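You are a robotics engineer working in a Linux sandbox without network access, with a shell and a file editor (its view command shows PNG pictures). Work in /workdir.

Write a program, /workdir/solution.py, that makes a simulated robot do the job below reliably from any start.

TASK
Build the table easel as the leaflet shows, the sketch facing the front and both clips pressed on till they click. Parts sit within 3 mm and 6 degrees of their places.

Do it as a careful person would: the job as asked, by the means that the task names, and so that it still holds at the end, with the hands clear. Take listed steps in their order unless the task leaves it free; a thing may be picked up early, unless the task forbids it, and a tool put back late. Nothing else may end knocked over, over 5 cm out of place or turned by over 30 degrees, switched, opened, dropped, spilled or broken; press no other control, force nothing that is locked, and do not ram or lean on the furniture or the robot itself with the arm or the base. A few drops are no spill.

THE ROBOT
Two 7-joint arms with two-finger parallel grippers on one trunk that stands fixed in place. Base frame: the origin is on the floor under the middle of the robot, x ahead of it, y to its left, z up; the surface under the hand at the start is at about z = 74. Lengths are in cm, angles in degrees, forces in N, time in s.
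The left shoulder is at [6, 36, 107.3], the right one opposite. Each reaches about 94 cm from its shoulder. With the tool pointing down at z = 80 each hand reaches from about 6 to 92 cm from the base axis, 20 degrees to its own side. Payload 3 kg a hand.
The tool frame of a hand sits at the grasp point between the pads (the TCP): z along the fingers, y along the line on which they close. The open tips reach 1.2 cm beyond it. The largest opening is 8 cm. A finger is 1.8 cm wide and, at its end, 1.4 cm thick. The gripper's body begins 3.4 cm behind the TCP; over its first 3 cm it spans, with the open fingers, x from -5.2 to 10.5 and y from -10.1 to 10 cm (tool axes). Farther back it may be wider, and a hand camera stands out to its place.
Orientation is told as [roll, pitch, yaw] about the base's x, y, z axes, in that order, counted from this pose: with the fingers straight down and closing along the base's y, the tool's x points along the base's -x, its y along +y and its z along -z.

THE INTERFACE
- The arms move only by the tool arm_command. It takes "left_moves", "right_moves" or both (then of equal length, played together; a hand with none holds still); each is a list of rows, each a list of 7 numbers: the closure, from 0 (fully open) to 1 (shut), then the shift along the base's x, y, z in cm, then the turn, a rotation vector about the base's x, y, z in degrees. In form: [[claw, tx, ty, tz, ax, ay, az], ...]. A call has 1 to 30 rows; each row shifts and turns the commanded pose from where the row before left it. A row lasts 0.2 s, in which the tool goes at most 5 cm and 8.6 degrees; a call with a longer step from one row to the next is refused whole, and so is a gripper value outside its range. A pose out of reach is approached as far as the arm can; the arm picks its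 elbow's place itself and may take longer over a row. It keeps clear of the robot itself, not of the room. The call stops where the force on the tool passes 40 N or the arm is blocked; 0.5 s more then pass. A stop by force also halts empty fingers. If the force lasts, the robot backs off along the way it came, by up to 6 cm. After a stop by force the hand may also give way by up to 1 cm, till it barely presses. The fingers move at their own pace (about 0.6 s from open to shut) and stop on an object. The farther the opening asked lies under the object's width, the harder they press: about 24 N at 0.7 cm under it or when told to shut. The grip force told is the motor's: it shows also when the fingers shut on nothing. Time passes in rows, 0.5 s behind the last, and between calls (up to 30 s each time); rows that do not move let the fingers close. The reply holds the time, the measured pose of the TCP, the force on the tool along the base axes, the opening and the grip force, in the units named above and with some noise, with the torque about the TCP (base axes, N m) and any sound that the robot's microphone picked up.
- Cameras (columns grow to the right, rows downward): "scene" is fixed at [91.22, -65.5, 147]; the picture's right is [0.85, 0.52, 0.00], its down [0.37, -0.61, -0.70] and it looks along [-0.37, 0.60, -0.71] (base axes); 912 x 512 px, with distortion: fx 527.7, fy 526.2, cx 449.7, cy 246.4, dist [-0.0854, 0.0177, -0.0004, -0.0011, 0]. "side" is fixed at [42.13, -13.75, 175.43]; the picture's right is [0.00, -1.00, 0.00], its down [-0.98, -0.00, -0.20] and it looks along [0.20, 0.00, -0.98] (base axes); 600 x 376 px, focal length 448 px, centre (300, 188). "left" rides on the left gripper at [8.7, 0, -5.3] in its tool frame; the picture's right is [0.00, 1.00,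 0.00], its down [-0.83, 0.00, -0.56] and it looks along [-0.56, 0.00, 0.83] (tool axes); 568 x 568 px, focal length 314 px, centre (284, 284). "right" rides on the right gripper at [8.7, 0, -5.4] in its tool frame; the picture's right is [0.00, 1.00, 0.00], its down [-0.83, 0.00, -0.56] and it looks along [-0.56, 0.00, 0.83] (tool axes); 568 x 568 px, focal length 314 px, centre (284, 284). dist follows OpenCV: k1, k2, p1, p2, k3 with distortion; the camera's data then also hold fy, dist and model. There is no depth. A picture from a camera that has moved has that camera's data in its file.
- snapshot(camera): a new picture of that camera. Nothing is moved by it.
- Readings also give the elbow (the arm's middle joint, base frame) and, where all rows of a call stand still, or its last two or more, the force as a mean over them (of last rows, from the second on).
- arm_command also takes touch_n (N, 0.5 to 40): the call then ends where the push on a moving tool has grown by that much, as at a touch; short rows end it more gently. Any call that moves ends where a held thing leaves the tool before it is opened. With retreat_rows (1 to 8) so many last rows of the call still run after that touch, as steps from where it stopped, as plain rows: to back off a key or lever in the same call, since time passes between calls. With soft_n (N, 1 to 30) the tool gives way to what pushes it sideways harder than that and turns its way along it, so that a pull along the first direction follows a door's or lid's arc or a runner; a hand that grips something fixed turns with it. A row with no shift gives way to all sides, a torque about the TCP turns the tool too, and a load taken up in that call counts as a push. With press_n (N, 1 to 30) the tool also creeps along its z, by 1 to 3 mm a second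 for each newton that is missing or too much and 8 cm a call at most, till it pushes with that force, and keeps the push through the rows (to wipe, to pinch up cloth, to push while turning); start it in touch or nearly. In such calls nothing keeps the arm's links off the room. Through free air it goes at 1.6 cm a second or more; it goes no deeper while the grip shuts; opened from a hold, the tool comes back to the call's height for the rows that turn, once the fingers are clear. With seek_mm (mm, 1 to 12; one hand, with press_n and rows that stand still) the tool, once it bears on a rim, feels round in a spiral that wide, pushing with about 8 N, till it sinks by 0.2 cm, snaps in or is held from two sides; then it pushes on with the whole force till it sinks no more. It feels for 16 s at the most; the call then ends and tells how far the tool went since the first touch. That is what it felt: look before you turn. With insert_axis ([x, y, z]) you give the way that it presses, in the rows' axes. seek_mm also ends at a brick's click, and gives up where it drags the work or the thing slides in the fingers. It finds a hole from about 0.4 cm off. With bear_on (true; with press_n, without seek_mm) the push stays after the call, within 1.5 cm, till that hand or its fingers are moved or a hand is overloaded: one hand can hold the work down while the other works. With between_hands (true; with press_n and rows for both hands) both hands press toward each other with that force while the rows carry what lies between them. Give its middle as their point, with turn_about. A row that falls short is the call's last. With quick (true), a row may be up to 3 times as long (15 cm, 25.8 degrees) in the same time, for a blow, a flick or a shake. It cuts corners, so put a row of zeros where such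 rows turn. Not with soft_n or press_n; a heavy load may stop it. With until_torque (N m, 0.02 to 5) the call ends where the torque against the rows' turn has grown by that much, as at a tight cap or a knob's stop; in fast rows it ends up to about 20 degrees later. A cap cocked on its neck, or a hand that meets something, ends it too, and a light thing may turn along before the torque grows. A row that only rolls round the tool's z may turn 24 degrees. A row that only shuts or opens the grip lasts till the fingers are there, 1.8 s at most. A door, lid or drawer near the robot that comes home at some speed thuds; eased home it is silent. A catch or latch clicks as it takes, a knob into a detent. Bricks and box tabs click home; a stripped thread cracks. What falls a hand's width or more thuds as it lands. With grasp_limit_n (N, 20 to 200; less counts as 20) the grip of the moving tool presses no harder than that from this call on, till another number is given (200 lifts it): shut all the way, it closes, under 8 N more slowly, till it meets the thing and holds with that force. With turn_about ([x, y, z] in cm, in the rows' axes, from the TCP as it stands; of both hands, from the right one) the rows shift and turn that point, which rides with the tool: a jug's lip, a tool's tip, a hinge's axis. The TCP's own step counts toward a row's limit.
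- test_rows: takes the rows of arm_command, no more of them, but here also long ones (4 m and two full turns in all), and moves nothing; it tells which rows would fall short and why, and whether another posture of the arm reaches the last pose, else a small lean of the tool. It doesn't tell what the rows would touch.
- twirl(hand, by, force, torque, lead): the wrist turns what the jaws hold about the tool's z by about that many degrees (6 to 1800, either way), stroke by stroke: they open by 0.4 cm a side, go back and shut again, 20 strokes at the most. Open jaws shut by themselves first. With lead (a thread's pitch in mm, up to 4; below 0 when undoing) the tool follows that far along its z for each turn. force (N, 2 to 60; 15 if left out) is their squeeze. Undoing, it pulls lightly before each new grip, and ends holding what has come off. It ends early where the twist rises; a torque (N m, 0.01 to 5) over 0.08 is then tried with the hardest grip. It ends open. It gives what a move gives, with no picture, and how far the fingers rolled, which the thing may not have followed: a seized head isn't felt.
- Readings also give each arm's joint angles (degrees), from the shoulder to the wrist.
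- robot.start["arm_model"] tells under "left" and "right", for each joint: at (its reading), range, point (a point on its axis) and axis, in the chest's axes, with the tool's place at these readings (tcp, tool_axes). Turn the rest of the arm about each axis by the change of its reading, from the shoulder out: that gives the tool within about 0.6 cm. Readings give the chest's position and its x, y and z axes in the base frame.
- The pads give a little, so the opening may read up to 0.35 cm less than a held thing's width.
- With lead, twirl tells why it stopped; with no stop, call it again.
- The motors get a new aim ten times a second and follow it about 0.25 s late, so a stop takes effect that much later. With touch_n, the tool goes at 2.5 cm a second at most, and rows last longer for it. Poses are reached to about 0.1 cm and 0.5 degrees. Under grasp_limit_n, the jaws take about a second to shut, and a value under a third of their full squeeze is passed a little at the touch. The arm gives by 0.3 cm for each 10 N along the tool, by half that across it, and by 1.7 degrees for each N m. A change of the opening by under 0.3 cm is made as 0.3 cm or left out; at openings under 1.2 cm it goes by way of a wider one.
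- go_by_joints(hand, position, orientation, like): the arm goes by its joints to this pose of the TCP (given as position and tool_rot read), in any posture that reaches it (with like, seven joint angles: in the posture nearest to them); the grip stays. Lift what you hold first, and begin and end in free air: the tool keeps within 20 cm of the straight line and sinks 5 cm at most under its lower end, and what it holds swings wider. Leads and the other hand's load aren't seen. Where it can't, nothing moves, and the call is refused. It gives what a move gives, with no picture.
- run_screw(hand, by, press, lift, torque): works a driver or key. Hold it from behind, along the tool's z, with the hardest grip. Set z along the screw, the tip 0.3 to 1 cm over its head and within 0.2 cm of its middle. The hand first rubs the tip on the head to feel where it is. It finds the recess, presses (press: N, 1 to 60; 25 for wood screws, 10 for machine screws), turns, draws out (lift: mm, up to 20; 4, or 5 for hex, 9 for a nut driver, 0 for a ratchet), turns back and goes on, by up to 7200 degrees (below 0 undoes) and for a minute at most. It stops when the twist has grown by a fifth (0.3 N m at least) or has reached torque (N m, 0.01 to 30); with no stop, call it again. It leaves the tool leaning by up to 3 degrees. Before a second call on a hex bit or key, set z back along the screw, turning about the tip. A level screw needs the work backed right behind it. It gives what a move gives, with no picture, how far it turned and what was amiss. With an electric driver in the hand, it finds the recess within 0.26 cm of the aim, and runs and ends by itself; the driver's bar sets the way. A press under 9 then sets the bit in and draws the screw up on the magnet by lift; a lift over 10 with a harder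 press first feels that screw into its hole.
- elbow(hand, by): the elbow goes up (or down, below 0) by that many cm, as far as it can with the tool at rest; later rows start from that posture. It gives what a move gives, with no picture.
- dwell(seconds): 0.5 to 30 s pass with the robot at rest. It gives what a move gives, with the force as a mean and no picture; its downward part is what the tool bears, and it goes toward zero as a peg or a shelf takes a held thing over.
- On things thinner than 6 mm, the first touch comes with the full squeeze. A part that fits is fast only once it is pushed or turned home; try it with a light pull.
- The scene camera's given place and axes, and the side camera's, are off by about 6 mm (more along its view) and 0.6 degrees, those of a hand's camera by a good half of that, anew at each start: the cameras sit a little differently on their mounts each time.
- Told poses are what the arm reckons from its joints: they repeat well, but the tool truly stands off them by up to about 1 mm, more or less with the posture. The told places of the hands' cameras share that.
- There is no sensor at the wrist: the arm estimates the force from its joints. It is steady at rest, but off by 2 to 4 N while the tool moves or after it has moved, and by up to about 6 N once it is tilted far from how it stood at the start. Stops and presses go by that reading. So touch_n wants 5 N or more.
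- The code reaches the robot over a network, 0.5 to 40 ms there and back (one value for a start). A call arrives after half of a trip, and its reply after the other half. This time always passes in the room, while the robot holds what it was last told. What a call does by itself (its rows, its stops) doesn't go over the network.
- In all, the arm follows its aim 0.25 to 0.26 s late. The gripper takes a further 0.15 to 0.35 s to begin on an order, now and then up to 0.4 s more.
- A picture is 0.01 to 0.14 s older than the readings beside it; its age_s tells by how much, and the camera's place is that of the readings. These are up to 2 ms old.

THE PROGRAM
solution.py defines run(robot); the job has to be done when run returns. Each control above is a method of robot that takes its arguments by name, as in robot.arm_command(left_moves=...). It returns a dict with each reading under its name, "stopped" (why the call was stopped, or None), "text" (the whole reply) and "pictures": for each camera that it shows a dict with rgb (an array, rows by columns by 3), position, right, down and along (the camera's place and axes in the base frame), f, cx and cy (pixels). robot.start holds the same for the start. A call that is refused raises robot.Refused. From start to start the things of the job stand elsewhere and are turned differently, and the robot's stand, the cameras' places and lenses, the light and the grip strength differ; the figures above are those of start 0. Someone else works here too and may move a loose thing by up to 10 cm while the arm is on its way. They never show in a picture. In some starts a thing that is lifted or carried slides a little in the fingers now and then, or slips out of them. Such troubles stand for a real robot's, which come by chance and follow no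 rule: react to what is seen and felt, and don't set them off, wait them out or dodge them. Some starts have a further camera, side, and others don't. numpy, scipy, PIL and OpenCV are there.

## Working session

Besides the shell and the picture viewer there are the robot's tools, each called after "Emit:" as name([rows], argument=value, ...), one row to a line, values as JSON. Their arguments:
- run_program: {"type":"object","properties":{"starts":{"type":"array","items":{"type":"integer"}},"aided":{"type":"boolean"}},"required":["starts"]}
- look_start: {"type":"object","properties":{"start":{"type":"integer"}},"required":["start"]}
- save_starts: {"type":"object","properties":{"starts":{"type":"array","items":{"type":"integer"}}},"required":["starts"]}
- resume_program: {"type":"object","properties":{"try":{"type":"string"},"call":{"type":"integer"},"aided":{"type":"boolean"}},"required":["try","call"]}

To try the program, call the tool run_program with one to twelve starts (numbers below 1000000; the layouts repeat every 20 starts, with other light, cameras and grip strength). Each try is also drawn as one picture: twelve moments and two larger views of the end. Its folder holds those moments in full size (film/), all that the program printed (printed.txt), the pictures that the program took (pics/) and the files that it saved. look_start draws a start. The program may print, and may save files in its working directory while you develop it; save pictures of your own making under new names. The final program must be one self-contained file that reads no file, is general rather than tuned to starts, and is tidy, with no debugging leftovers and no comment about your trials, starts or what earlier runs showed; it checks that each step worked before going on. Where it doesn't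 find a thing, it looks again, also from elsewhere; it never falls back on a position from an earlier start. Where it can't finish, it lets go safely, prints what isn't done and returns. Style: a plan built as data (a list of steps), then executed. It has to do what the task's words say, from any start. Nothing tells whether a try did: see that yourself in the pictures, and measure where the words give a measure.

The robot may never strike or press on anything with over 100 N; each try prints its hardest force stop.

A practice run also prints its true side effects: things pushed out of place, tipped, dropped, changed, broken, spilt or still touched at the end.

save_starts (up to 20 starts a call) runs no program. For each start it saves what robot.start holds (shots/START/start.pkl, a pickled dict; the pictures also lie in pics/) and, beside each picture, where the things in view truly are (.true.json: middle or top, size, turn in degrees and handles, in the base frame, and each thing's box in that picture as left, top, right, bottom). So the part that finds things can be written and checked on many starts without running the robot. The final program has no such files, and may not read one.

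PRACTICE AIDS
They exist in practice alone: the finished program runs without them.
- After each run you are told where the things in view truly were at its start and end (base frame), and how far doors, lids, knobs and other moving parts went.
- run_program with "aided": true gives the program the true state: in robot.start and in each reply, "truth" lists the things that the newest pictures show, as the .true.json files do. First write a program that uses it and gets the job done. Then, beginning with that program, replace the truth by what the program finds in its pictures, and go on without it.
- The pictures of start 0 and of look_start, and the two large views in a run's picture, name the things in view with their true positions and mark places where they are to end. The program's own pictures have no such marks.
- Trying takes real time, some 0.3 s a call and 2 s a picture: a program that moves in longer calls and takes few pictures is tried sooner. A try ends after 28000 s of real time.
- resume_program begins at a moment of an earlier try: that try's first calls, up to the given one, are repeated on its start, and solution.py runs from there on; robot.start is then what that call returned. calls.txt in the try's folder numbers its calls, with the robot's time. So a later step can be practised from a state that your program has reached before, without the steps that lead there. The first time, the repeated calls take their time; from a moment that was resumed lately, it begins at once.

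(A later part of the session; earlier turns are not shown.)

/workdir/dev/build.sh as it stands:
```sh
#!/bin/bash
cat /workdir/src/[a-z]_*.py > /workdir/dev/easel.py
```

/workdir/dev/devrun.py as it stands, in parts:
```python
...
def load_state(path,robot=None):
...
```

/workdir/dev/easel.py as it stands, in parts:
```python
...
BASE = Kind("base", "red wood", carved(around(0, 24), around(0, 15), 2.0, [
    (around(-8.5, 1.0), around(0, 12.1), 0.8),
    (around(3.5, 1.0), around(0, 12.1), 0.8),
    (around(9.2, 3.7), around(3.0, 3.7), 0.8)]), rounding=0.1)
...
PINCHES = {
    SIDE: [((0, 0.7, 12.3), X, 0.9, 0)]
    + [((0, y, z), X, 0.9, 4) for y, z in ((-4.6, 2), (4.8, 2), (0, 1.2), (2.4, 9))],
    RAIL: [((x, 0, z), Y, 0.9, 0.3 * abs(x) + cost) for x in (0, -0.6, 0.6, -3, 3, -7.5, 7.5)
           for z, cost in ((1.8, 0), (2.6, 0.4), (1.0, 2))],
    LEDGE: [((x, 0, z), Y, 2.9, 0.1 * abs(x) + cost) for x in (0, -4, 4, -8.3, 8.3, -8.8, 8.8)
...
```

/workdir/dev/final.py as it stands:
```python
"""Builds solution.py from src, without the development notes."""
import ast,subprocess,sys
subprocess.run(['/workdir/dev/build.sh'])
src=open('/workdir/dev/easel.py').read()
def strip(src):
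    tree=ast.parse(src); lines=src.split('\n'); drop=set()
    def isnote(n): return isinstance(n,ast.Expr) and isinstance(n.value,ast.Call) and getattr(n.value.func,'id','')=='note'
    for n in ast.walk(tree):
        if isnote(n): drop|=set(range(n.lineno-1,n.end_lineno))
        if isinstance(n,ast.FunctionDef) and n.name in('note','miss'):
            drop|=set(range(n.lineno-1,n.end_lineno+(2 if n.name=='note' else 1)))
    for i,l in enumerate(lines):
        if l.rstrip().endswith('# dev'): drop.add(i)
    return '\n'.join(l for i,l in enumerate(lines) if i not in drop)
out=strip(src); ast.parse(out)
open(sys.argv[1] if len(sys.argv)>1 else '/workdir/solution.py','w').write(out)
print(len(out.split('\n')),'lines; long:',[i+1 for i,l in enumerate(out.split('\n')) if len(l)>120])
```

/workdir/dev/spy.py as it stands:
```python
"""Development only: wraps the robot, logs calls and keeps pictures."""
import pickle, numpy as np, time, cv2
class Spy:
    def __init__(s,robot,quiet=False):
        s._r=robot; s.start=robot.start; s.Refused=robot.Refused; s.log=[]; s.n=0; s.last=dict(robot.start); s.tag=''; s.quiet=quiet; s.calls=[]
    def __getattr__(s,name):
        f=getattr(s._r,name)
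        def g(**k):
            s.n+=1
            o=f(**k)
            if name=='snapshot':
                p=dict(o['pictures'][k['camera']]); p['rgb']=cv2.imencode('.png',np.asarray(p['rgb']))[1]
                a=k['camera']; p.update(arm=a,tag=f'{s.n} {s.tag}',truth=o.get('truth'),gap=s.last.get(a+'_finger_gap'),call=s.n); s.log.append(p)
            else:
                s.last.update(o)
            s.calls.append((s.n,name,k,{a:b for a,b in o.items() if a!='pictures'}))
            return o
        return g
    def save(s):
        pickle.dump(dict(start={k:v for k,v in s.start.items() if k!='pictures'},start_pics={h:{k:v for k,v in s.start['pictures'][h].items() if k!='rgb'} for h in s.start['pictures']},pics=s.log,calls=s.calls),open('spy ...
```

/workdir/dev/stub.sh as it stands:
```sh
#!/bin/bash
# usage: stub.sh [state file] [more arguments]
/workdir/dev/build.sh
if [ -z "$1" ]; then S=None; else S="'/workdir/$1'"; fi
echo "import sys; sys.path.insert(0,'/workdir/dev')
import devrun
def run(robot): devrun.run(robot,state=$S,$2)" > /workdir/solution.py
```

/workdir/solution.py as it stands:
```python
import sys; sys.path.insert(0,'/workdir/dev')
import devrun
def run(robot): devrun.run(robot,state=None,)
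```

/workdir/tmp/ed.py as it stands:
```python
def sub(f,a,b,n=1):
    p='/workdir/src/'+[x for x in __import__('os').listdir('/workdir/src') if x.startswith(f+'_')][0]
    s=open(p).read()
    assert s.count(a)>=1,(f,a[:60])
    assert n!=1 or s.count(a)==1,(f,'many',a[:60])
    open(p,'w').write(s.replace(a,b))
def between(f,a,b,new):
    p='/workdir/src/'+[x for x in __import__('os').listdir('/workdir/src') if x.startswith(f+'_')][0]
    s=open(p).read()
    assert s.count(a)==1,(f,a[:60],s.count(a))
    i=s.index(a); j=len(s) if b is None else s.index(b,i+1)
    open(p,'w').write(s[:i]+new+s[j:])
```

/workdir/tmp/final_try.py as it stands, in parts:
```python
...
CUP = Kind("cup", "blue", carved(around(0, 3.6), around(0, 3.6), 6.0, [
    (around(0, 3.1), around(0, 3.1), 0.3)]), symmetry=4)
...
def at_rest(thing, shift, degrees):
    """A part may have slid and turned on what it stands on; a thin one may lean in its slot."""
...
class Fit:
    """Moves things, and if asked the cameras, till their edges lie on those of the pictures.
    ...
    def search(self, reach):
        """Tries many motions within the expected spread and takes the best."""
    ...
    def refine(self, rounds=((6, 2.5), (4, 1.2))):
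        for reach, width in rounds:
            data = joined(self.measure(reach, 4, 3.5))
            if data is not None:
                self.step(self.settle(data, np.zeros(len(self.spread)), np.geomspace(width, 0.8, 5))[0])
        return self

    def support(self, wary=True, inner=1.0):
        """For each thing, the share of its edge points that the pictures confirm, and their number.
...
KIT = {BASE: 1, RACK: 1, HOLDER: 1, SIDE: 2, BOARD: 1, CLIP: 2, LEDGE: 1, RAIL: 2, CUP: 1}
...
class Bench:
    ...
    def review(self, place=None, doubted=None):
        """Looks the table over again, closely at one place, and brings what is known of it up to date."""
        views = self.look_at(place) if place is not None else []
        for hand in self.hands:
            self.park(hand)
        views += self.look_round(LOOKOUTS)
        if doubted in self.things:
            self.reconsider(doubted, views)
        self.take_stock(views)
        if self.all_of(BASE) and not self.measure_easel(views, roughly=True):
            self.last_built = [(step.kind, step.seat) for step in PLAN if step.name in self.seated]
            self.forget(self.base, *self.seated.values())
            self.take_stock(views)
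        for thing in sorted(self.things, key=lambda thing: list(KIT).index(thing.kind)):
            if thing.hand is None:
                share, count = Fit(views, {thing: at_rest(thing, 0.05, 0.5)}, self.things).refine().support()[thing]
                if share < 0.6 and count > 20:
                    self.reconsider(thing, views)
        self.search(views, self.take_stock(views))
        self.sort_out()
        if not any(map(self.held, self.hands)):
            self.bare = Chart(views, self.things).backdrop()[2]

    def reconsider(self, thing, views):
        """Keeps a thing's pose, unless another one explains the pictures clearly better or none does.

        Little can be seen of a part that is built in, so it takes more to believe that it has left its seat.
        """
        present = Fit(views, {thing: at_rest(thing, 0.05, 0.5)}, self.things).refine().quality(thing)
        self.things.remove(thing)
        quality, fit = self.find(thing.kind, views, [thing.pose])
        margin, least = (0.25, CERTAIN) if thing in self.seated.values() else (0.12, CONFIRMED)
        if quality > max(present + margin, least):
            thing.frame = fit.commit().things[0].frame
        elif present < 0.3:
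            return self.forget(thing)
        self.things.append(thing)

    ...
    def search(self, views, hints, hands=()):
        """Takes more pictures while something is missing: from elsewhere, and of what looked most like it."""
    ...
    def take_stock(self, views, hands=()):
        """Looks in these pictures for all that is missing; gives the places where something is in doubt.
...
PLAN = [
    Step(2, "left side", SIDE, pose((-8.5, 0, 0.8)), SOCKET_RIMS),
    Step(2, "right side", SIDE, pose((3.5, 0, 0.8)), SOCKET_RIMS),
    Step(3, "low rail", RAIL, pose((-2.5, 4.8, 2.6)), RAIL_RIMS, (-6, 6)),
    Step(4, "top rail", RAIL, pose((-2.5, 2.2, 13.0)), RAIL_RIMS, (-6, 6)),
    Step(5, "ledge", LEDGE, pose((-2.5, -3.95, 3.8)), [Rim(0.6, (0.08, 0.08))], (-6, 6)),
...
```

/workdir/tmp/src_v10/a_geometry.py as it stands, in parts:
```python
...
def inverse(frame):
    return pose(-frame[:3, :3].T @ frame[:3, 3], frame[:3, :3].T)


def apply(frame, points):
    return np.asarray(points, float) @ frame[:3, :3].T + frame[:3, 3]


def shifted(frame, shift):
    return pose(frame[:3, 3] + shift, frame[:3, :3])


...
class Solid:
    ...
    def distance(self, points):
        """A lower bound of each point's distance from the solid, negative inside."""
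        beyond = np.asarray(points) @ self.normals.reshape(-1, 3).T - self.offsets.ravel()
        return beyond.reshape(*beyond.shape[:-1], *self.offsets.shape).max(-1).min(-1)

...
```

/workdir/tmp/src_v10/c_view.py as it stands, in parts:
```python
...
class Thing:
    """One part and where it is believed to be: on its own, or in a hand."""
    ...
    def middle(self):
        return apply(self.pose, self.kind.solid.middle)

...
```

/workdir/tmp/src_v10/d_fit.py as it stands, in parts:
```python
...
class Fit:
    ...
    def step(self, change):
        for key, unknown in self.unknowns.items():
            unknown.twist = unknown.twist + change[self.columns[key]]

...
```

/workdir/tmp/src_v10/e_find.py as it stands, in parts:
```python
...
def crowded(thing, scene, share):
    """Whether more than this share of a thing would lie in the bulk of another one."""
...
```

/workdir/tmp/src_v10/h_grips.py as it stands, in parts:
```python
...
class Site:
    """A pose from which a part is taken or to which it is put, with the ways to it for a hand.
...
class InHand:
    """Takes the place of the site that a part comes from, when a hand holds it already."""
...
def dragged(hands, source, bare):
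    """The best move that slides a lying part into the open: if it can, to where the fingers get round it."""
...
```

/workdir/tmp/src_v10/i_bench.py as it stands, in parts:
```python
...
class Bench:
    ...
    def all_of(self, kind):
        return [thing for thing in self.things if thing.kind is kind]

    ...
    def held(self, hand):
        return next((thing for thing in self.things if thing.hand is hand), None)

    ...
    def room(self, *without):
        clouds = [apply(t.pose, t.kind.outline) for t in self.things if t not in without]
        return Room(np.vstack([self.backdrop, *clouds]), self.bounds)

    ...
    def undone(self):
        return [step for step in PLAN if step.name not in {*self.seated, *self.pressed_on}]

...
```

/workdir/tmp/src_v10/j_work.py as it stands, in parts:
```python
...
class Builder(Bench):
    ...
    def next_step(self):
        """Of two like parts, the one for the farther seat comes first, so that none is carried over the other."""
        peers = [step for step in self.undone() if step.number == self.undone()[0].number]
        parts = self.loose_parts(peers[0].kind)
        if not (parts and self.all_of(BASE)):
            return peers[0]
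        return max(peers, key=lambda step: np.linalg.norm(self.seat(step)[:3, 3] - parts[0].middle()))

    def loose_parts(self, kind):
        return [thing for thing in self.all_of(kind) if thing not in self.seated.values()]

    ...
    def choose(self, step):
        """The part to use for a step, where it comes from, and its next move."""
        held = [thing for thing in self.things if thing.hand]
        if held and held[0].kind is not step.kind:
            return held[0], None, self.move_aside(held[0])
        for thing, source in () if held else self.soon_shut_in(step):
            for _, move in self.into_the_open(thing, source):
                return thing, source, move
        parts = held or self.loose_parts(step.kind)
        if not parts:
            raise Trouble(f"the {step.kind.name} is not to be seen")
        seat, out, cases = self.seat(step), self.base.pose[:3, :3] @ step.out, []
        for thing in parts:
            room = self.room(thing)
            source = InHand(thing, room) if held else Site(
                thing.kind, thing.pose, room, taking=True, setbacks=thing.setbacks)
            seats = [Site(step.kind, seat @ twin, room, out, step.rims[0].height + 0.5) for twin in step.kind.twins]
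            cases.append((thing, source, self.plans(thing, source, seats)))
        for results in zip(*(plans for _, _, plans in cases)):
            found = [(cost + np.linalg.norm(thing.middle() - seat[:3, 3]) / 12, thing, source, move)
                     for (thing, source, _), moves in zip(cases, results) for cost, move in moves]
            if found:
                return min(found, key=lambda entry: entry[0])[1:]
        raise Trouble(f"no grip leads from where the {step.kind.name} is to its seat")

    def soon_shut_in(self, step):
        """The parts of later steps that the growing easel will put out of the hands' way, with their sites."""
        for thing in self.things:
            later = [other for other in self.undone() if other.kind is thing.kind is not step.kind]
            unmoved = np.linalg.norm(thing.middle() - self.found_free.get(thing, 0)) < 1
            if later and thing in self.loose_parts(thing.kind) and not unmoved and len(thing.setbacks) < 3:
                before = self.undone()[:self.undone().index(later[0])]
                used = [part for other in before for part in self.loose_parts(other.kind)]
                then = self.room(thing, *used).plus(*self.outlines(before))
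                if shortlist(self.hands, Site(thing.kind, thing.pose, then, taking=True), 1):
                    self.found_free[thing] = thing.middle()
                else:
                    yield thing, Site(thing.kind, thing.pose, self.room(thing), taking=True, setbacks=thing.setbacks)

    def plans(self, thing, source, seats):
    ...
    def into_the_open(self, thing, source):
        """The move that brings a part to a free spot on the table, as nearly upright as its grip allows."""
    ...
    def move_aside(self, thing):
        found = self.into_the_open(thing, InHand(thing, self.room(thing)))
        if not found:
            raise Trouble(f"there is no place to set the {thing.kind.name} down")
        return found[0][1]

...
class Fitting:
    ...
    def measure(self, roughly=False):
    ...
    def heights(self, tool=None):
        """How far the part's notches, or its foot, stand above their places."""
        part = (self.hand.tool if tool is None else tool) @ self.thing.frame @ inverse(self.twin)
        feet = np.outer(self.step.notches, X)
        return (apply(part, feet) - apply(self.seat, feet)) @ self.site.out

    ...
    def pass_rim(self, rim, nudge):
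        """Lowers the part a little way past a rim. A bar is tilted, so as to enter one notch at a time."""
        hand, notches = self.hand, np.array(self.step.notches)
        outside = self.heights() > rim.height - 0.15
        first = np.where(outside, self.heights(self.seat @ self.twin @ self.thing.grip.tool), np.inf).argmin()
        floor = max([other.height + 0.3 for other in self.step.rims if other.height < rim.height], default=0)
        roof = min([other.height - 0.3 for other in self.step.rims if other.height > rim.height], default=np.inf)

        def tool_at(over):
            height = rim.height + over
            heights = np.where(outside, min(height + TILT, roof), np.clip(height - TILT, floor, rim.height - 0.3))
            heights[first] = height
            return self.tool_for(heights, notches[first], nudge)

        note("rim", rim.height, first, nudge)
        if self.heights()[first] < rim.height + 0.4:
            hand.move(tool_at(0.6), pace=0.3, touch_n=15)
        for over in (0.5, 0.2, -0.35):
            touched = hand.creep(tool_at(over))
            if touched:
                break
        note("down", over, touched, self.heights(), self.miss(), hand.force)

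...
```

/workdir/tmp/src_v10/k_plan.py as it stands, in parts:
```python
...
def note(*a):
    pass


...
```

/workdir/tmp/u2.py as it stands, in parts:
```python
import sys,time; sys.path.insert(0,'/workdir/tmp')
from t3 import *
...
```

```bash
cd /workdir; cat > tmp/e.py <<'E'
import sys; sys.path.insert(0,'/workdir/tmp')
from ed import *
sub('j','''        """Lowers the part a little way past a rim. A bar is tilted, so as to enter one notch at a time."""
''','''        """Lowers the part a little way past a rim. A bar is tilted, so as to enter one notch at a time.

        A part that bears on the rim pushes things aside, so it is lifted off and measured again first.
        """
''')
sub('j','''        if self.heights()[first] < rim.height + 0.4:
            hand.move(tool_at(0.6), pace=0.3, touch_n=15)
''','''        if self.heights()[first] < rim.height + 0.25:
            hand.move(tool_at(0.55), pace=0.3, touch_n=15, settle=1)
            self.measure()
''')
sub('j','''        held = [thing for thing in self.things if thing.hand]
        if held and held[0].kind is not step.kind:
            return held[0], None, self.move_aside(held[0])
        for thing, source in () if held else self.soon_shut_in(step):
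            for _, move in self.into_the_open(thing, source):
                return thing, source, move
        parts = held or self.loose_parts(step.kind)
''','''        held, blockers = [thing for thing in self.things if thing.hand], self.lying_on(step)
        if held and (held[0].kind is not step.kind or blockers):
            return held[0], None, self.move_aside(held[0])
        strays = [thing for thing in blockers if thing.kind is not step.kind]
        for thing in () if held else itertools.chain(strays, self.soon_shut_in(step)):
            source = self.source_of(thing)
            for _, move in self.into_the_open(thing, source) or dragged(self.hands, source, self.bare):
                return thing, source, move
        parts = held or [thing for thing in blockers if thing not in strays] or self.loose_parts(step.kind)
''')
sub('j','''            room = self.room(thing)
            source = InHand(thing, room) if held else Site(
                thing.kind, thing.pose, room, taking=True, setbacks=thing.setbacks)
            seats = [Site(step.kind, seat @ twin, room, out, step.rims[0].height + 0.5) for twin in step.kind.twins]
''','''            source, depth = self.source_of(thing), step.rims[0].height + 0.5
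            seats = [Site(step.kind, seat @ twin, source.room, out, depth) for twin in step.kind.twins]
''')
sub('j','''    def soon_shut_in(self, step):
        """The parts of later steps that the growing easel will put out of the hands' way, with their sites."""
''','''    def source_of(self, thing):
        if thing.hand:
            return InHand(thing, self.room(thing))
        return Site(thing.kind, thing.pose, self.room(thing), taking=True, setbacks=thing.setbacks)

    def lying_on(self, step):
        """The loose parts that are in the way of a step's part, in its seat or just over it."""
        seat = self.seat(step)
        return [thing for kind in PINCHES for thing in self.loose_parts(kind) if not thing.hand and any(
            crowded(thing, [Thing(step.kind, shifted(seat, height * Z))], 0.2) for height in (0, 1.5, 3))]

    def soon_shut_in(self, step):
        """The parts of later steps that the growing easel will put out of the hands' way."""
''')
sub('j','''                    yield thing, Site(thing.kind, thing.pose, self.room(thing), taking=True, setbacks=thing.setbacks)
''','''                    yield thing
''')
sub('j','''self.into_the_open(thing, InHand(thing, self.room(thing)))''','''self.into_the_open(thing, self.source_of(thing))''')
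E
python3 tmp/e.py; cat src/e_find.py; cat tmp/u2.py
```

```text
# ---------------------------------------------------------------------------- finding things

CELL = 0.4
# Where the table top ends: the x of its front edge, the y of its left one, and the x of the wall behind it.
Bounds = namedtuple("Bounds", "front left wall")
FACES_UP = [np.eye(3), turn(X, 90), turn(X, -90), turn(X, 180), turn(Y, 90), turn(Y, -90)]


def table_shade(views):
    """The table's shade in one camera: that of the greenest part of what lies before the robot."""
    cells = np.array(list(itertools.product(range(40, 90), range(-35, 35), [TABLE])))
    shades = []
    for view in views:
        points = apply(inverse(view.camera()), cells)
        shades.append(sample(view.shades, view.project(points[Fit([], {}, []).visible(view, points)])[None])[0])
    shades = np.vstack(shades)
    shade = np.median(shades[shades[:, 0] < np.percentile(shades[:, 0], 30)], axis=0)
    return np.median(shades[np.abs(shades - shade)[:, :2].max(1) < 0.07], axis=0)


def resting(kind):
    """The different ways in which a part can lie on a level top, each with its middle over the origin."""
    ways = []
    for axes in FACES_UP:
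        size = np.abs(axes) @ (kind.solid.high - kind.solid.low)
        same = any(np.allclose(axes[2] @ twin[:3, :3], way[2, :3]) for way in ways for twin in kind.twins)
        if size[2] < 4 * size[:2].min() and not same:
            ways.append(pose(Z * size[2] / 2 - axes @ kind.solid.middle, axes))
    return ways


def ways_up(kind, upright):
    """The same with those that look alike, as far as the part lies (0) or stands on its head (-1) in them."""
    return [way @ twin for way in resting(kind) for twin in kind.twins if round(way[2, 2]) == upright]


def tipped(kind, way):
    """A way up; for a small part also the same on one of its edges, from which it drops back when it is let go."""
    tips = itertools.product((X, Y), (14, -14)) if kind.solid.radius < 5 else ()
    frames = [pose(axes=turn(*tip)) @ way for tip in tips]
    return [way] + [shifted(frame, -Z * apply(frame, kind.solid.corners)[:, 2].min()) for frame in frames]


def settled(kind, frame):
    """The pose in which a part comes to rest on the table when it is let go a little askew."""
    up = frame[:3, :3] @ np.round(frame[2, :3] / np.abs(frame[2, :3]).max() * 0.501)
    edge = min(apply(frame, kind.solid.corners), key=lambda corner: corner[2])
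    return pose((*edge[:2], TABLE), Rotation.align_vectors([Z], [up])[0].as_matrix()) @ pose(-edge) @ frame


def half_turned(kind, frame, axis):
    return frame @ pose(kind.solid.middle, turn(axis, 180)) @ pose(-kind.solid.middle)


def apart(kind, a, b):
    """How far a part's corners lie apart in two poses; a turn that leaves it looking the same doesn't count."""
    box = kind.solid.box
    return min(np.linalg.norm(apply(a @ twin, box) - apply(b, box), axis=1).max() for twin in kind.twins)


def nearest_twin(kind, a, b):
    """Of the turns that leave a part looking the same, the one that takes pose a nearest to b."""
    return min(kind.twins, key=lambda twin: difference(a @ twin, b)[1])


def crowded(thing, scene, share):
    """Whether more than this share of a thing would lie in the bulk of another one."""
    for other in scene:
        points = apply(inverse(other.pose) @ thing.pose, thing.kind.skin[::7])
        if other.hand is None and (other.kind.solid.distance(points) < 0.05).mean() > share:
            return True
    return False


class Chart:
    """What several pictures show on level planes over the table, as far as no known thing hides it."""

    def __init__(self, views, scene, x=(18, 116), y=(-70, 62)):
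        self.views, self.scene = views, scene
        self.cells = np.stack(np.meshgrid(np.arange(*x, CELL), np.arange(*y, CELL), [0.0], indexing="ij"), -1)[:, :, 0]
        self.depths = []
        for view in views:
            pixels = np.stack(np.meshgrid(*(np.arange(0.0, n, 4) for n in view.rgb.shape[1::-1])), -1)
            depth = first_hit(Fit([], {}, scene).hiders(view), view.rays(pixels).reshape(-1, 3))
            depth = np.minimum(depth, 500).reshape(pixels.shape[:2]).astype(np.float32)
            self.depths.append(cv2.erode(depth, np.ones((3, 3))))

    def agreed(self, colour, height):
        """How well the pictures agree that each cell at this height is of this material.

        Bare table speaks more against it than another colour does, which may be something in front.
        """
        logs, count = -0.5, 0.25
        for view, depth in zip(self.views, self.depths):
            points = apply(inverse(view.camera()), self.cells + Z * height)
            pixels = view.project(points)
            seen = view.contains(pixels) & (points[..., 2] > 2) & (points[..., 2] < sample(depth, pixels / 4) + 1)
            likeness = np.maximum(view.likeness(colour), 0.3 - 0.22 * view.likeness("table"))
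            logs, count = logs + seen * sample(np.log(likeness), pixels), count + seen
        return np.exp(logs / count)

    def guesses(self, kind, ways, floors, count):
        """The poses at which the part's footprint best matches its colour."""
        found = []
        for way, floor in itertools.product(ways, floors):
            middle = apply(way, kind.solid.middle)
            layer = self.agreed(kind.colour, floor + middle[2]).astype(np.float32)
            half = int((kind.solid.radius + 2) / CELL)
            for yaw in range(0, 360, 4):
                placed = pose(axes=turn(Z, yaw)) @ way
                scores = cv2.filter2D(layer, -1, footprint(kind, placed, half), borderType=cv2.BORDER_REPLICATE)
                peaks = np.argwhere((scores == cv2.dilate(scores, np.ones((7, 7)))) & (scores > 0.12))
                for i, j in sorted(peaks, key=lambda at: -scores[tuple(at)])[:4]:
                    found.append((scores[i, j], shifted(placed, self.cells[i, j] + Z * floor)))
        return self.distinct(kind, [frame for _, frame in sorted(found, key=lambda entry: -entry[0])], count)

    def distinct(self, kind, frames, count):
        """The first of these poses that differ from each other and that no known thing rules out."""
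        kept = []
        for frame in frames:
            if (len(kept) < count and all(apart(kind, frame, other) > 0.25 * kind.solid.radius for other in kept)
                    and not crowded(Thing(kind, frame), self.scene, 0.3)):
                kept.append(frame)
        return kept

    def cover(self, kind, frames, border):
        """For each pose, how much more the part's faces show its colours than a border round its box does."""
        rng, edges = np.random.default_rng(0), kind.solid.box[BLOCK_EDGES]
        lengths = np.linalg.norm(edges[:, 1] - edges[:, 0], axis=1)
        starts, ends = rng.choice(edges, 48, p=lengths / lengths.sum()).transpose(1, 0, 2)
        faces, rims = rng.choice(kind.skin, 24), starts + rng.random((48, 1)) * (ends - starts)
        juts = unit(np.sign(((starts + ends) / 2 - kind.solid.middle).round(3)))
        inner, outer = np.zeros((2, 2, len(frames)))
        for view, depth in zip(self.views, self.depths):
            seen = inverse(view.camera()) @ frames
            across = unit(np.cross(ends - starts, rims + seen[:, None, :3, 3] @ seen[:, :3, :3]))
            jut = (across * juts).sum(-1, keepdims=True)
            likeness = np.maximum(view.likeness(kind.colour), view.likeness("paper") * kind.papered.any())
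            for sums, points, counts in ((inner, faces, 1.0),
                                         (outer, rims + border * np.sign(jut) * across, np.abs(jut[..., 0]) > 0.7)):
                points = points @ seen[:, :3, :3].transpose(0, 2, 1) + seen[:, None, :3, 3]
                pixels = view.project(points)
                counts = counts * view.contains(pixels) * (points[..., 2] < sample(depth, pixels / 4) + 1)
                sums += (counts * sample(likeness, pixels)).sum(1), counts.sum(1)
        return inner[0] / (inner[1] + 12) - (outer[0] + 5) / (outer[1] + 10)

    def tumbled(self, kind, place, count):
        """Poses at any tilt near a place. Broods of random ones are bred till they match the part's colours.

        As the colours hardly tell which way round the part lies, each pose comes with its three half turns.
        """
        rng, middle = np.random.default_rng(0), kind.solid.middle
        corners = kind.solid.box - middle
        levers = 0.7 * np.sqrt(kind.solid.radius ** 2 - corners[0] ** 2)
        spins, middles = Rotation.random(20000, rng), rng.normal((*place[:2], TABLE + 1), (11, 11, 3), (20000, 3))
        for broods, step in zip((48, 32, 24, 16, 16, 12, 12, 12, count), np.geomspace(2.0, 0.25, 9)):
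            frames = np.tile(np.eye(4), (len(middles), 1, 1))
            frames[:, :3, :3] = spins.as_matrix()
            middles[:, 2] = np.maximum(middles[:, 2], TABLE - (frames[:, 2, :3] @ corners.T).min(1))
            frames[:, :3, 3] = middles - spins.apply(middle)
            best = self.distinct(kind, frames[np.argsort(-self.cover(kind, frames, 0.3 + step / 2))], broods)
            parents = np.repeat(best, 3000 // broods, axis=0)
            shifts, turns = rng.normal(size=(2, len(parents), 3)) * step * rng.random((len(parents), 1))
            spins = Rotation.from_matrix(parents[:, :3, :3]) * Rotation.from_rotvec(turns / levers)
            middles = parents[:, :3, :3] @ middle + parents[:, :3, 3] + shifts
        return [half_turned(kind, frame, axis) for frame in best for axis in (0 * X, X, Y, Z)]

    def backdrop(self):
        """Points that fill the leaflets leaning at the back, the table's bounds, and its bare cells."""
        patches, _ = ndimage.label(ndimage.binary_erosion(self.agreed("table", TABLE) > 0.62))
        central = patches[:, np.abs(self.cells[0, :, 1]) < 25]
        bare = np.isin(patches, np.flatnonzero(np.bincount(central.ravel()) * CELL ** 2 > 20)) & (patches > 0)
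        pale = cv2.blur(np.float32(self.agreed("paper", TABLE) > 0.4), (5, 11)) > 0.5
        xs, ys = self.cells[:, 0, 0], self.cells[0, :, 1]
        rows = np.flatnonzero(bare.sum(0) * CELL > 5)
        fronts = np.full(len(ys), np.inf)
        for row in rows:
            ground = np.flatnonzero(bare[:, row])
            behind = np.flatnonzero(pale[:, row] & (xs > xs[ground[5]] + 25))
            fronts[row] = xs[behind[0] if len(behind) else ground[-1]]
        wall = np.percentile(fronts[rows], 92)
        fronts = ndimage.minimum_filter(ndimage.grey_opening(ndimage.median_filter(fronts, 31), 31), 9) - 0.6
        for x, y, _ in (point for thing in self.scene for point in apply(thing.pose, thing.kind.outline[::5])):
            fronts[np.abs(ys - y) < 2] = np.maximum(fronts[np.abs(ys - y) < 2], x + 0.5)
        points = [(x, y, TABLE + z) for y, front in zip(ys[::4], fronts[::4]) if front < wall - 5
                  for z in np.arange(0, 29, 1.6) for x in np.arange(front + z / 1.65, min(front + 22, wall), 2.5)]
        bounds = Bounds(np.median(xs[bare[:, rows].argmax(0)]), ys[rows[-1]], wall)
        return np.reshape(points, (-1, 3)), bounds, self.cells[bare][:, :2]


def footprint(kind, frame, half):
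    """Weights for matching: positive under the part, negative in a ring around it."""
    under = np.zeros((2 * half + 1,) * 2, np.uint8)
    for corners in apply(frame, kind.solid.blocks):
        hull = cv2.convexHull(np.rint(16 * (corners[:, 1::-1] / CELL + half)).astype(np.int32))
        cv2.fillConvexPoly(under, hull, 1, shift=4)
    away = cv2.distanceTransform(1 - under, cv2.DIST_L2, 3) * CELL
    ring = (away > 0.5) & (away < 1.8)
    return np.float32(under / under.sum() - ring / ring.sum())


def mount_error(hand, cm, degrees):
    return Unknown(pose(hand.mount[:3, 3]), cm, degrees)


def pixels_for(cm, thing, views):
    """How many pixels this length takes up at the thing, in the nearest picture."""
    return int(np.clip(max(cm * v.f / np.linalg.norm(v.camera()[:3, 3] - thing.middle()) for v in views), 8, 30))


def recognise(kind, guesses, views, scene, load=(), hands=(), askew=False):
    """Fits a part with its load at each guessed pose; gives the best quality and its fit.

    The cameras of the given hands are adjusted too. A part that may be askew is free to tip and rise.
    """
    best = 0.0, None
    for frame in guesses:
        thing = Thing(kind, frame)
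        if askew:
            for cm, degrees in ((1.0, 10), (0.6, 6)):
                Fit(views, {thing: loose(thing, cm, degrees)}, scene).search(30).refine().commit()
        unknowns = {thing: (loose if askew else at_rest)(thing, 0.7, min(15, 30 / kind.solid.radius))}
        unknowns.update({hand: mount_error(hand, 0.35, 0.3) for hand in hands})
        riders = {Thing(rider, frame @ seat): thing for rider, seat in load}
        fit = Fit(views, unknowns, scene, riders).search(pixels_for(2.2, thing, views)).refine()
        if kind is CUP and frame[2, 2] * (1 if fit.open_above(thing) else -1) < -0.9:
            thing.frame = half_turned(kind, thing.frame, X)
        if not crowded(Thing(kind, fit.motion(thing) @ thing.frame), scene, 0.4):
            best = max(best, (fit.quality(thing), fit), key=lambda entry: entry[0])
    return best
import sys,time; sys.path.insert(0,'/workdir/tmp')
from t3 import *
def show(run,n,drop=None):
    b,view=state(run,n); t0=time.time()
    if drop: drop(b)
    step=b.next_step()
    try:
        t,src,m=b.choose(step)
        print(run,step.name,t.middle().round(1),m.action,m.hand.name,m.grip.tool[:3,3].round(1),round(lean(m.site.tool(m.grip))),apply(m.site.frame,t.kind.solid.middle).round(1),yaw_of(m.site.frame@inverse(t.pose)),m.onward and (m.onward.tool[:3,3].round(1),round(lean(m.site.tool(m.onward)))),round(time.time()-t0))
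    except Trouble as e: print(run,step.name,e,round(time.time()-t0))
if __name__=='__main__':
  if len(sys.argv)>1:
    for a in sys.argv[1:]: show('runs/'+a.split(':')[0],int(a.split(':')[1]))
  else:
    for run,n in [('runs/028_start3',111),('runs/027_start5',210),('runs/028_start6',115),('runs/028_start12',115)]: show(run,n)
    show('runs/028_start3',111,lambda b:b.forget(b.all_of(RAIL)[0]))
```

```bash
cd /workdir; cat > tmp/e.py <<'E'
import sys; sys.path.insert(0,'/workdir/tmp')
from ed import *
between('j','''        seat = self.seat(step)
        return [thing for kind in PINCHES''','''    def soon_shut_in''','''        places = [inverse(shifted(self.seat(step), height * Z)) for height in (0, 1.5, 3)]
        return [thing for kind in PINCHES for thing in self.loose_parts(kind) if not thing.hand and any(
            step.kind.solid.distance(apply(place @ thing.pose, kind.outline)).min() < -0.1 for place in places)]

''')
E
python3 tmp/e.py; dev/build.sh; grep "====\|TROUBLE\|found" runs/047_start93/log.txt | cut -c1-120 | sed -n 12,30p; cat tmp/t3.py | head -30
cat > tmp/q1.py <<'E'
import sys,glob; sys.path.insert(0,'/workdir/tmp')
from t3 import *
import devrun
for f in sorted(glob.glob('runs/04[27]_*/state_*.pkl')+glob.glob('runs/037_*/state_*.pkl')):
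    n,b=devrun.load_state(f)
    if not b.undone() or not b.all_of(BASE): continue
    s=b.next_step(); l=b.lying_on(s)
    if l: print(f,s.name,[(t.kind.name,t.middle().round(1)) for t in l])
E
python3 tmp/q1.py
```

```text
20 23s found cup 0.79 [40.46 -41.26 77.04] [0 0 1]
20 23s ==== left side
35 64s TROUBLE stopped in row 4 (right hand): the held thing left the tool; the commanded pose is now the measured one
71 119s found side 0.91 [61.95 10.3 83.38] [0 0 1]
71 119s ==== left side
86 152s TROUBLE stopped in row 29 (right hand): the held thing left the tool; the commanded pose is now the measured one
119 194s found side 0.98 [49.33 -23.94 75.87] [0.98 0.01 -0.18]
119 194s ==== left side
208 294s TROUBLE the part does not go in
215 299s ==== right side
243 325s ==== left side
271 368s ==== left side
297 395s ==== low rail
353 461s ==== top rail
426 539s ==== ledge
471 596s ==== board
511 650s ==== right clip
578 735s ==== left clip
634 807s ==== cup
import sys; sys.path.insert(0,'/workdir/dev')
from tools import *
import devrun
def state(run,n):
    _,b=devrun.load_state(f'{run}/state_{n}.pkl')
    d=pickle.load(open(run+'/spy.pkl','rb')); H={h.name:h for h in b.hands}; V={}
    for p in d['pics']:
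        p=dict(p); p['rgb']=cv2.imdecode(p['rgb'],1); V[p['call']]=(p,H[p['arm']])
    def view(c):
        for n_,name,k,o in d['calls']:
            if n_<c and name!='snapshot': b.hands[0].readings.update(o)
        if c not in V: return None
        return View(V[c][0],V[c][1])
    return b,view
runs/047_start85/state_491.pkl cup [('cup', array([46.6, -1.6, 77.7]))]
runs/047_start85/state_938.pkl left side [('side', array([43.2, 16.3, 81.6]))]
runs/047_start93/state_119.pkl left side [('side', array([ 49.3, -23.9,  75.9]))]
runs/047_start93/state_243.pkl left side [('side', array([ 49.3, -23.9,  75.9]))]
```

```bash
cd /workdir; grep "====\|TROUBLE\|found\|way \|moved\|reconsider\|PRINT [NT]" runs/047_start85/log.txt | cut -c1-150 | awk '$1>=430' | head -70
```

```text
461 598s reconsider cup 0.24 0.49
491 678s found cup 0.5 [46.6 -1.64 77.65] [0.04 0 -1]
491 678s ==== cup
491 678s way cup hand over right [-1.1 0 0.8] 3.6 56.28 [60.64 -12.21 108.12] [0 0 6]
509 734s TROUBLE the part is not where it was
516 742s ==== cup
516 742s way cup hand over right [-1.2 0.03 0.8] 3.6 54.64 [60.67 -12.19 100.97] [0 0 6]
524 767s TROUBLE the part is not where it was
544 800s ==== cup
544 800s way cup hand over right [-1.21 0.04 0.79] 3.6 54.72 [60.66 -12.19 100.97] [0 0 6]
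556 832s TROUBLE the fingers did not get round the part
563 842s ==== cup
563 842s way cup hand over right [-1.15 0.05 0.81] 3.6 55.29 [60.68 -12.18 101.04] [0 0 6]
576 875s TROUBLE the fingers did not get round the part
596 910s ==== cup
596 910s way cup hand over right [-1.13 0.05 0.82] 3.6 55.25 [60.68 -12.18 101.05] [0 0 6]
608 940s TROUBLE the fingers did not get round the part
615 950s ==== cup
615 950s way cup hand over right [-1.14 0.05 0.81] 3.6 55.3 [60.68 -12.18 101.05] [0 0 6]
628 981s TROUBLE the fingers did not get round the part
648 1014s ==== cup
648 1014s way cup hand over right [-1.12 0.06 0.82] 3.6 55.24 [60.68 -12.18 101.06] [0 0 6]
660 1046s TROUBLE the fingers did not get round the part
667 1055s ==== cup
667 1055s way cup hand over right [-1.12 0.05 0.82] 3.6 55.27 [60.68 -12.18 101.06] [0 0 6]
680 1086s TROUBLE the fingers did not get round the part
700 1121s ==== cup
700 1121s way cup hand over right [-1.11 0.06 0.83] 3.6 55.3 [60.69 -12.18 101.07] [0 0 6]
712 1152s TROUBLE the fingers did not get round the part
719 1162s ==== cup
719 1162s way cup hand over right [-1.13 0.06 0.82] 3.6 55.36 [60.69 -12.18 101.06] [0 0 6]
732 1194s TROUBLE the fingers did not get round the part
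752 1227s ==== cup
752 1227s way cup hand over right [-1.15 0.05 0.81] 3.6 55.21 [60.68 -12.18 101.03] [0 0 6]
770 1267s ==== cup
770 1267s way cup put in left [0 0 6] 3.6 52.31 [46.52 -1.84 74.77] None
811 1311s TROUBLE the part does not go in
818 1317s ==== cup
818 1317s way cup put in left [-0.2 -0.11 5.53] 3.6 54.28 [46.53 -1.82 74.82] None
919 1411s TROUBLE the part does not go in
938 1438s reconsider side 0.33 0.62
938 1438s moved [43.22 16.33 81.57] [0.08 0 1]
938 1438s ==== left side
938 1438s way left side set down left [-0.2 -0.11 5.54] 3.6 40.41 [58 -0.4 74.44] None
949 1459s TROUBLE the part did not stay where it was set down
983 1506s reconsider cup 0.66 0.66
983 1506s reconsider side 0.16 0.62
983 1506s moved [43.35 16.23 82.28] [0 0 1]
987 1519s PRINT Not done: cup.
```

```bash
cd /workdir; cat > tmp/e.py <<'E'
import sys; sys.path.insert(0,'/workdir/tmp')
from ed import *
between('i','''        for thing in sorted(self.things, key=lambda thing: list(KIT).index(thing.kind)):''','''        self.search(views, self.take_stock(views))''','''        safe = self.pinned(views)
        for thing in sorted(self.things, key=lambda thing: list(KIT).index(thing.kind)):
            if thing.hand is None and thing not in safe:
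                share, count = self.confirmation(thing, views)
                if share < 0.6 and count > 20:
                    note("doubt", thing.kind.name, share, count)
                    self.reconsider(thing, views)
''')
sub('i','''    def reconsider(self, thing, views):
''','''    def confirmation(self, thing, views):
        return Fit(views, {thing: at_rest(thing, 0.05, 0.5)}, self.things).refine().support()[thing]

    def pinned(self, views):
        """The parts that can't have left the easel, as a part that went on after them is seen in its seat."""
        built = [step for step in PLAN if step.name in self.seated and step.kind is not CUP]
        for last in reversed(built):
            if np.greater(self.confirmation(self.seated[last.name], views), (0.7, 40)).all():
                return [self.seated[step.name] for step in built if step.number < last.number]
        return []

    def reconsider(self, thing, views):
''')
E
python3 tmp/e.py; python3 dev/final.py tmp/final_try.py; dev/stub.sh
```

```text
2464 lines; long: []
```

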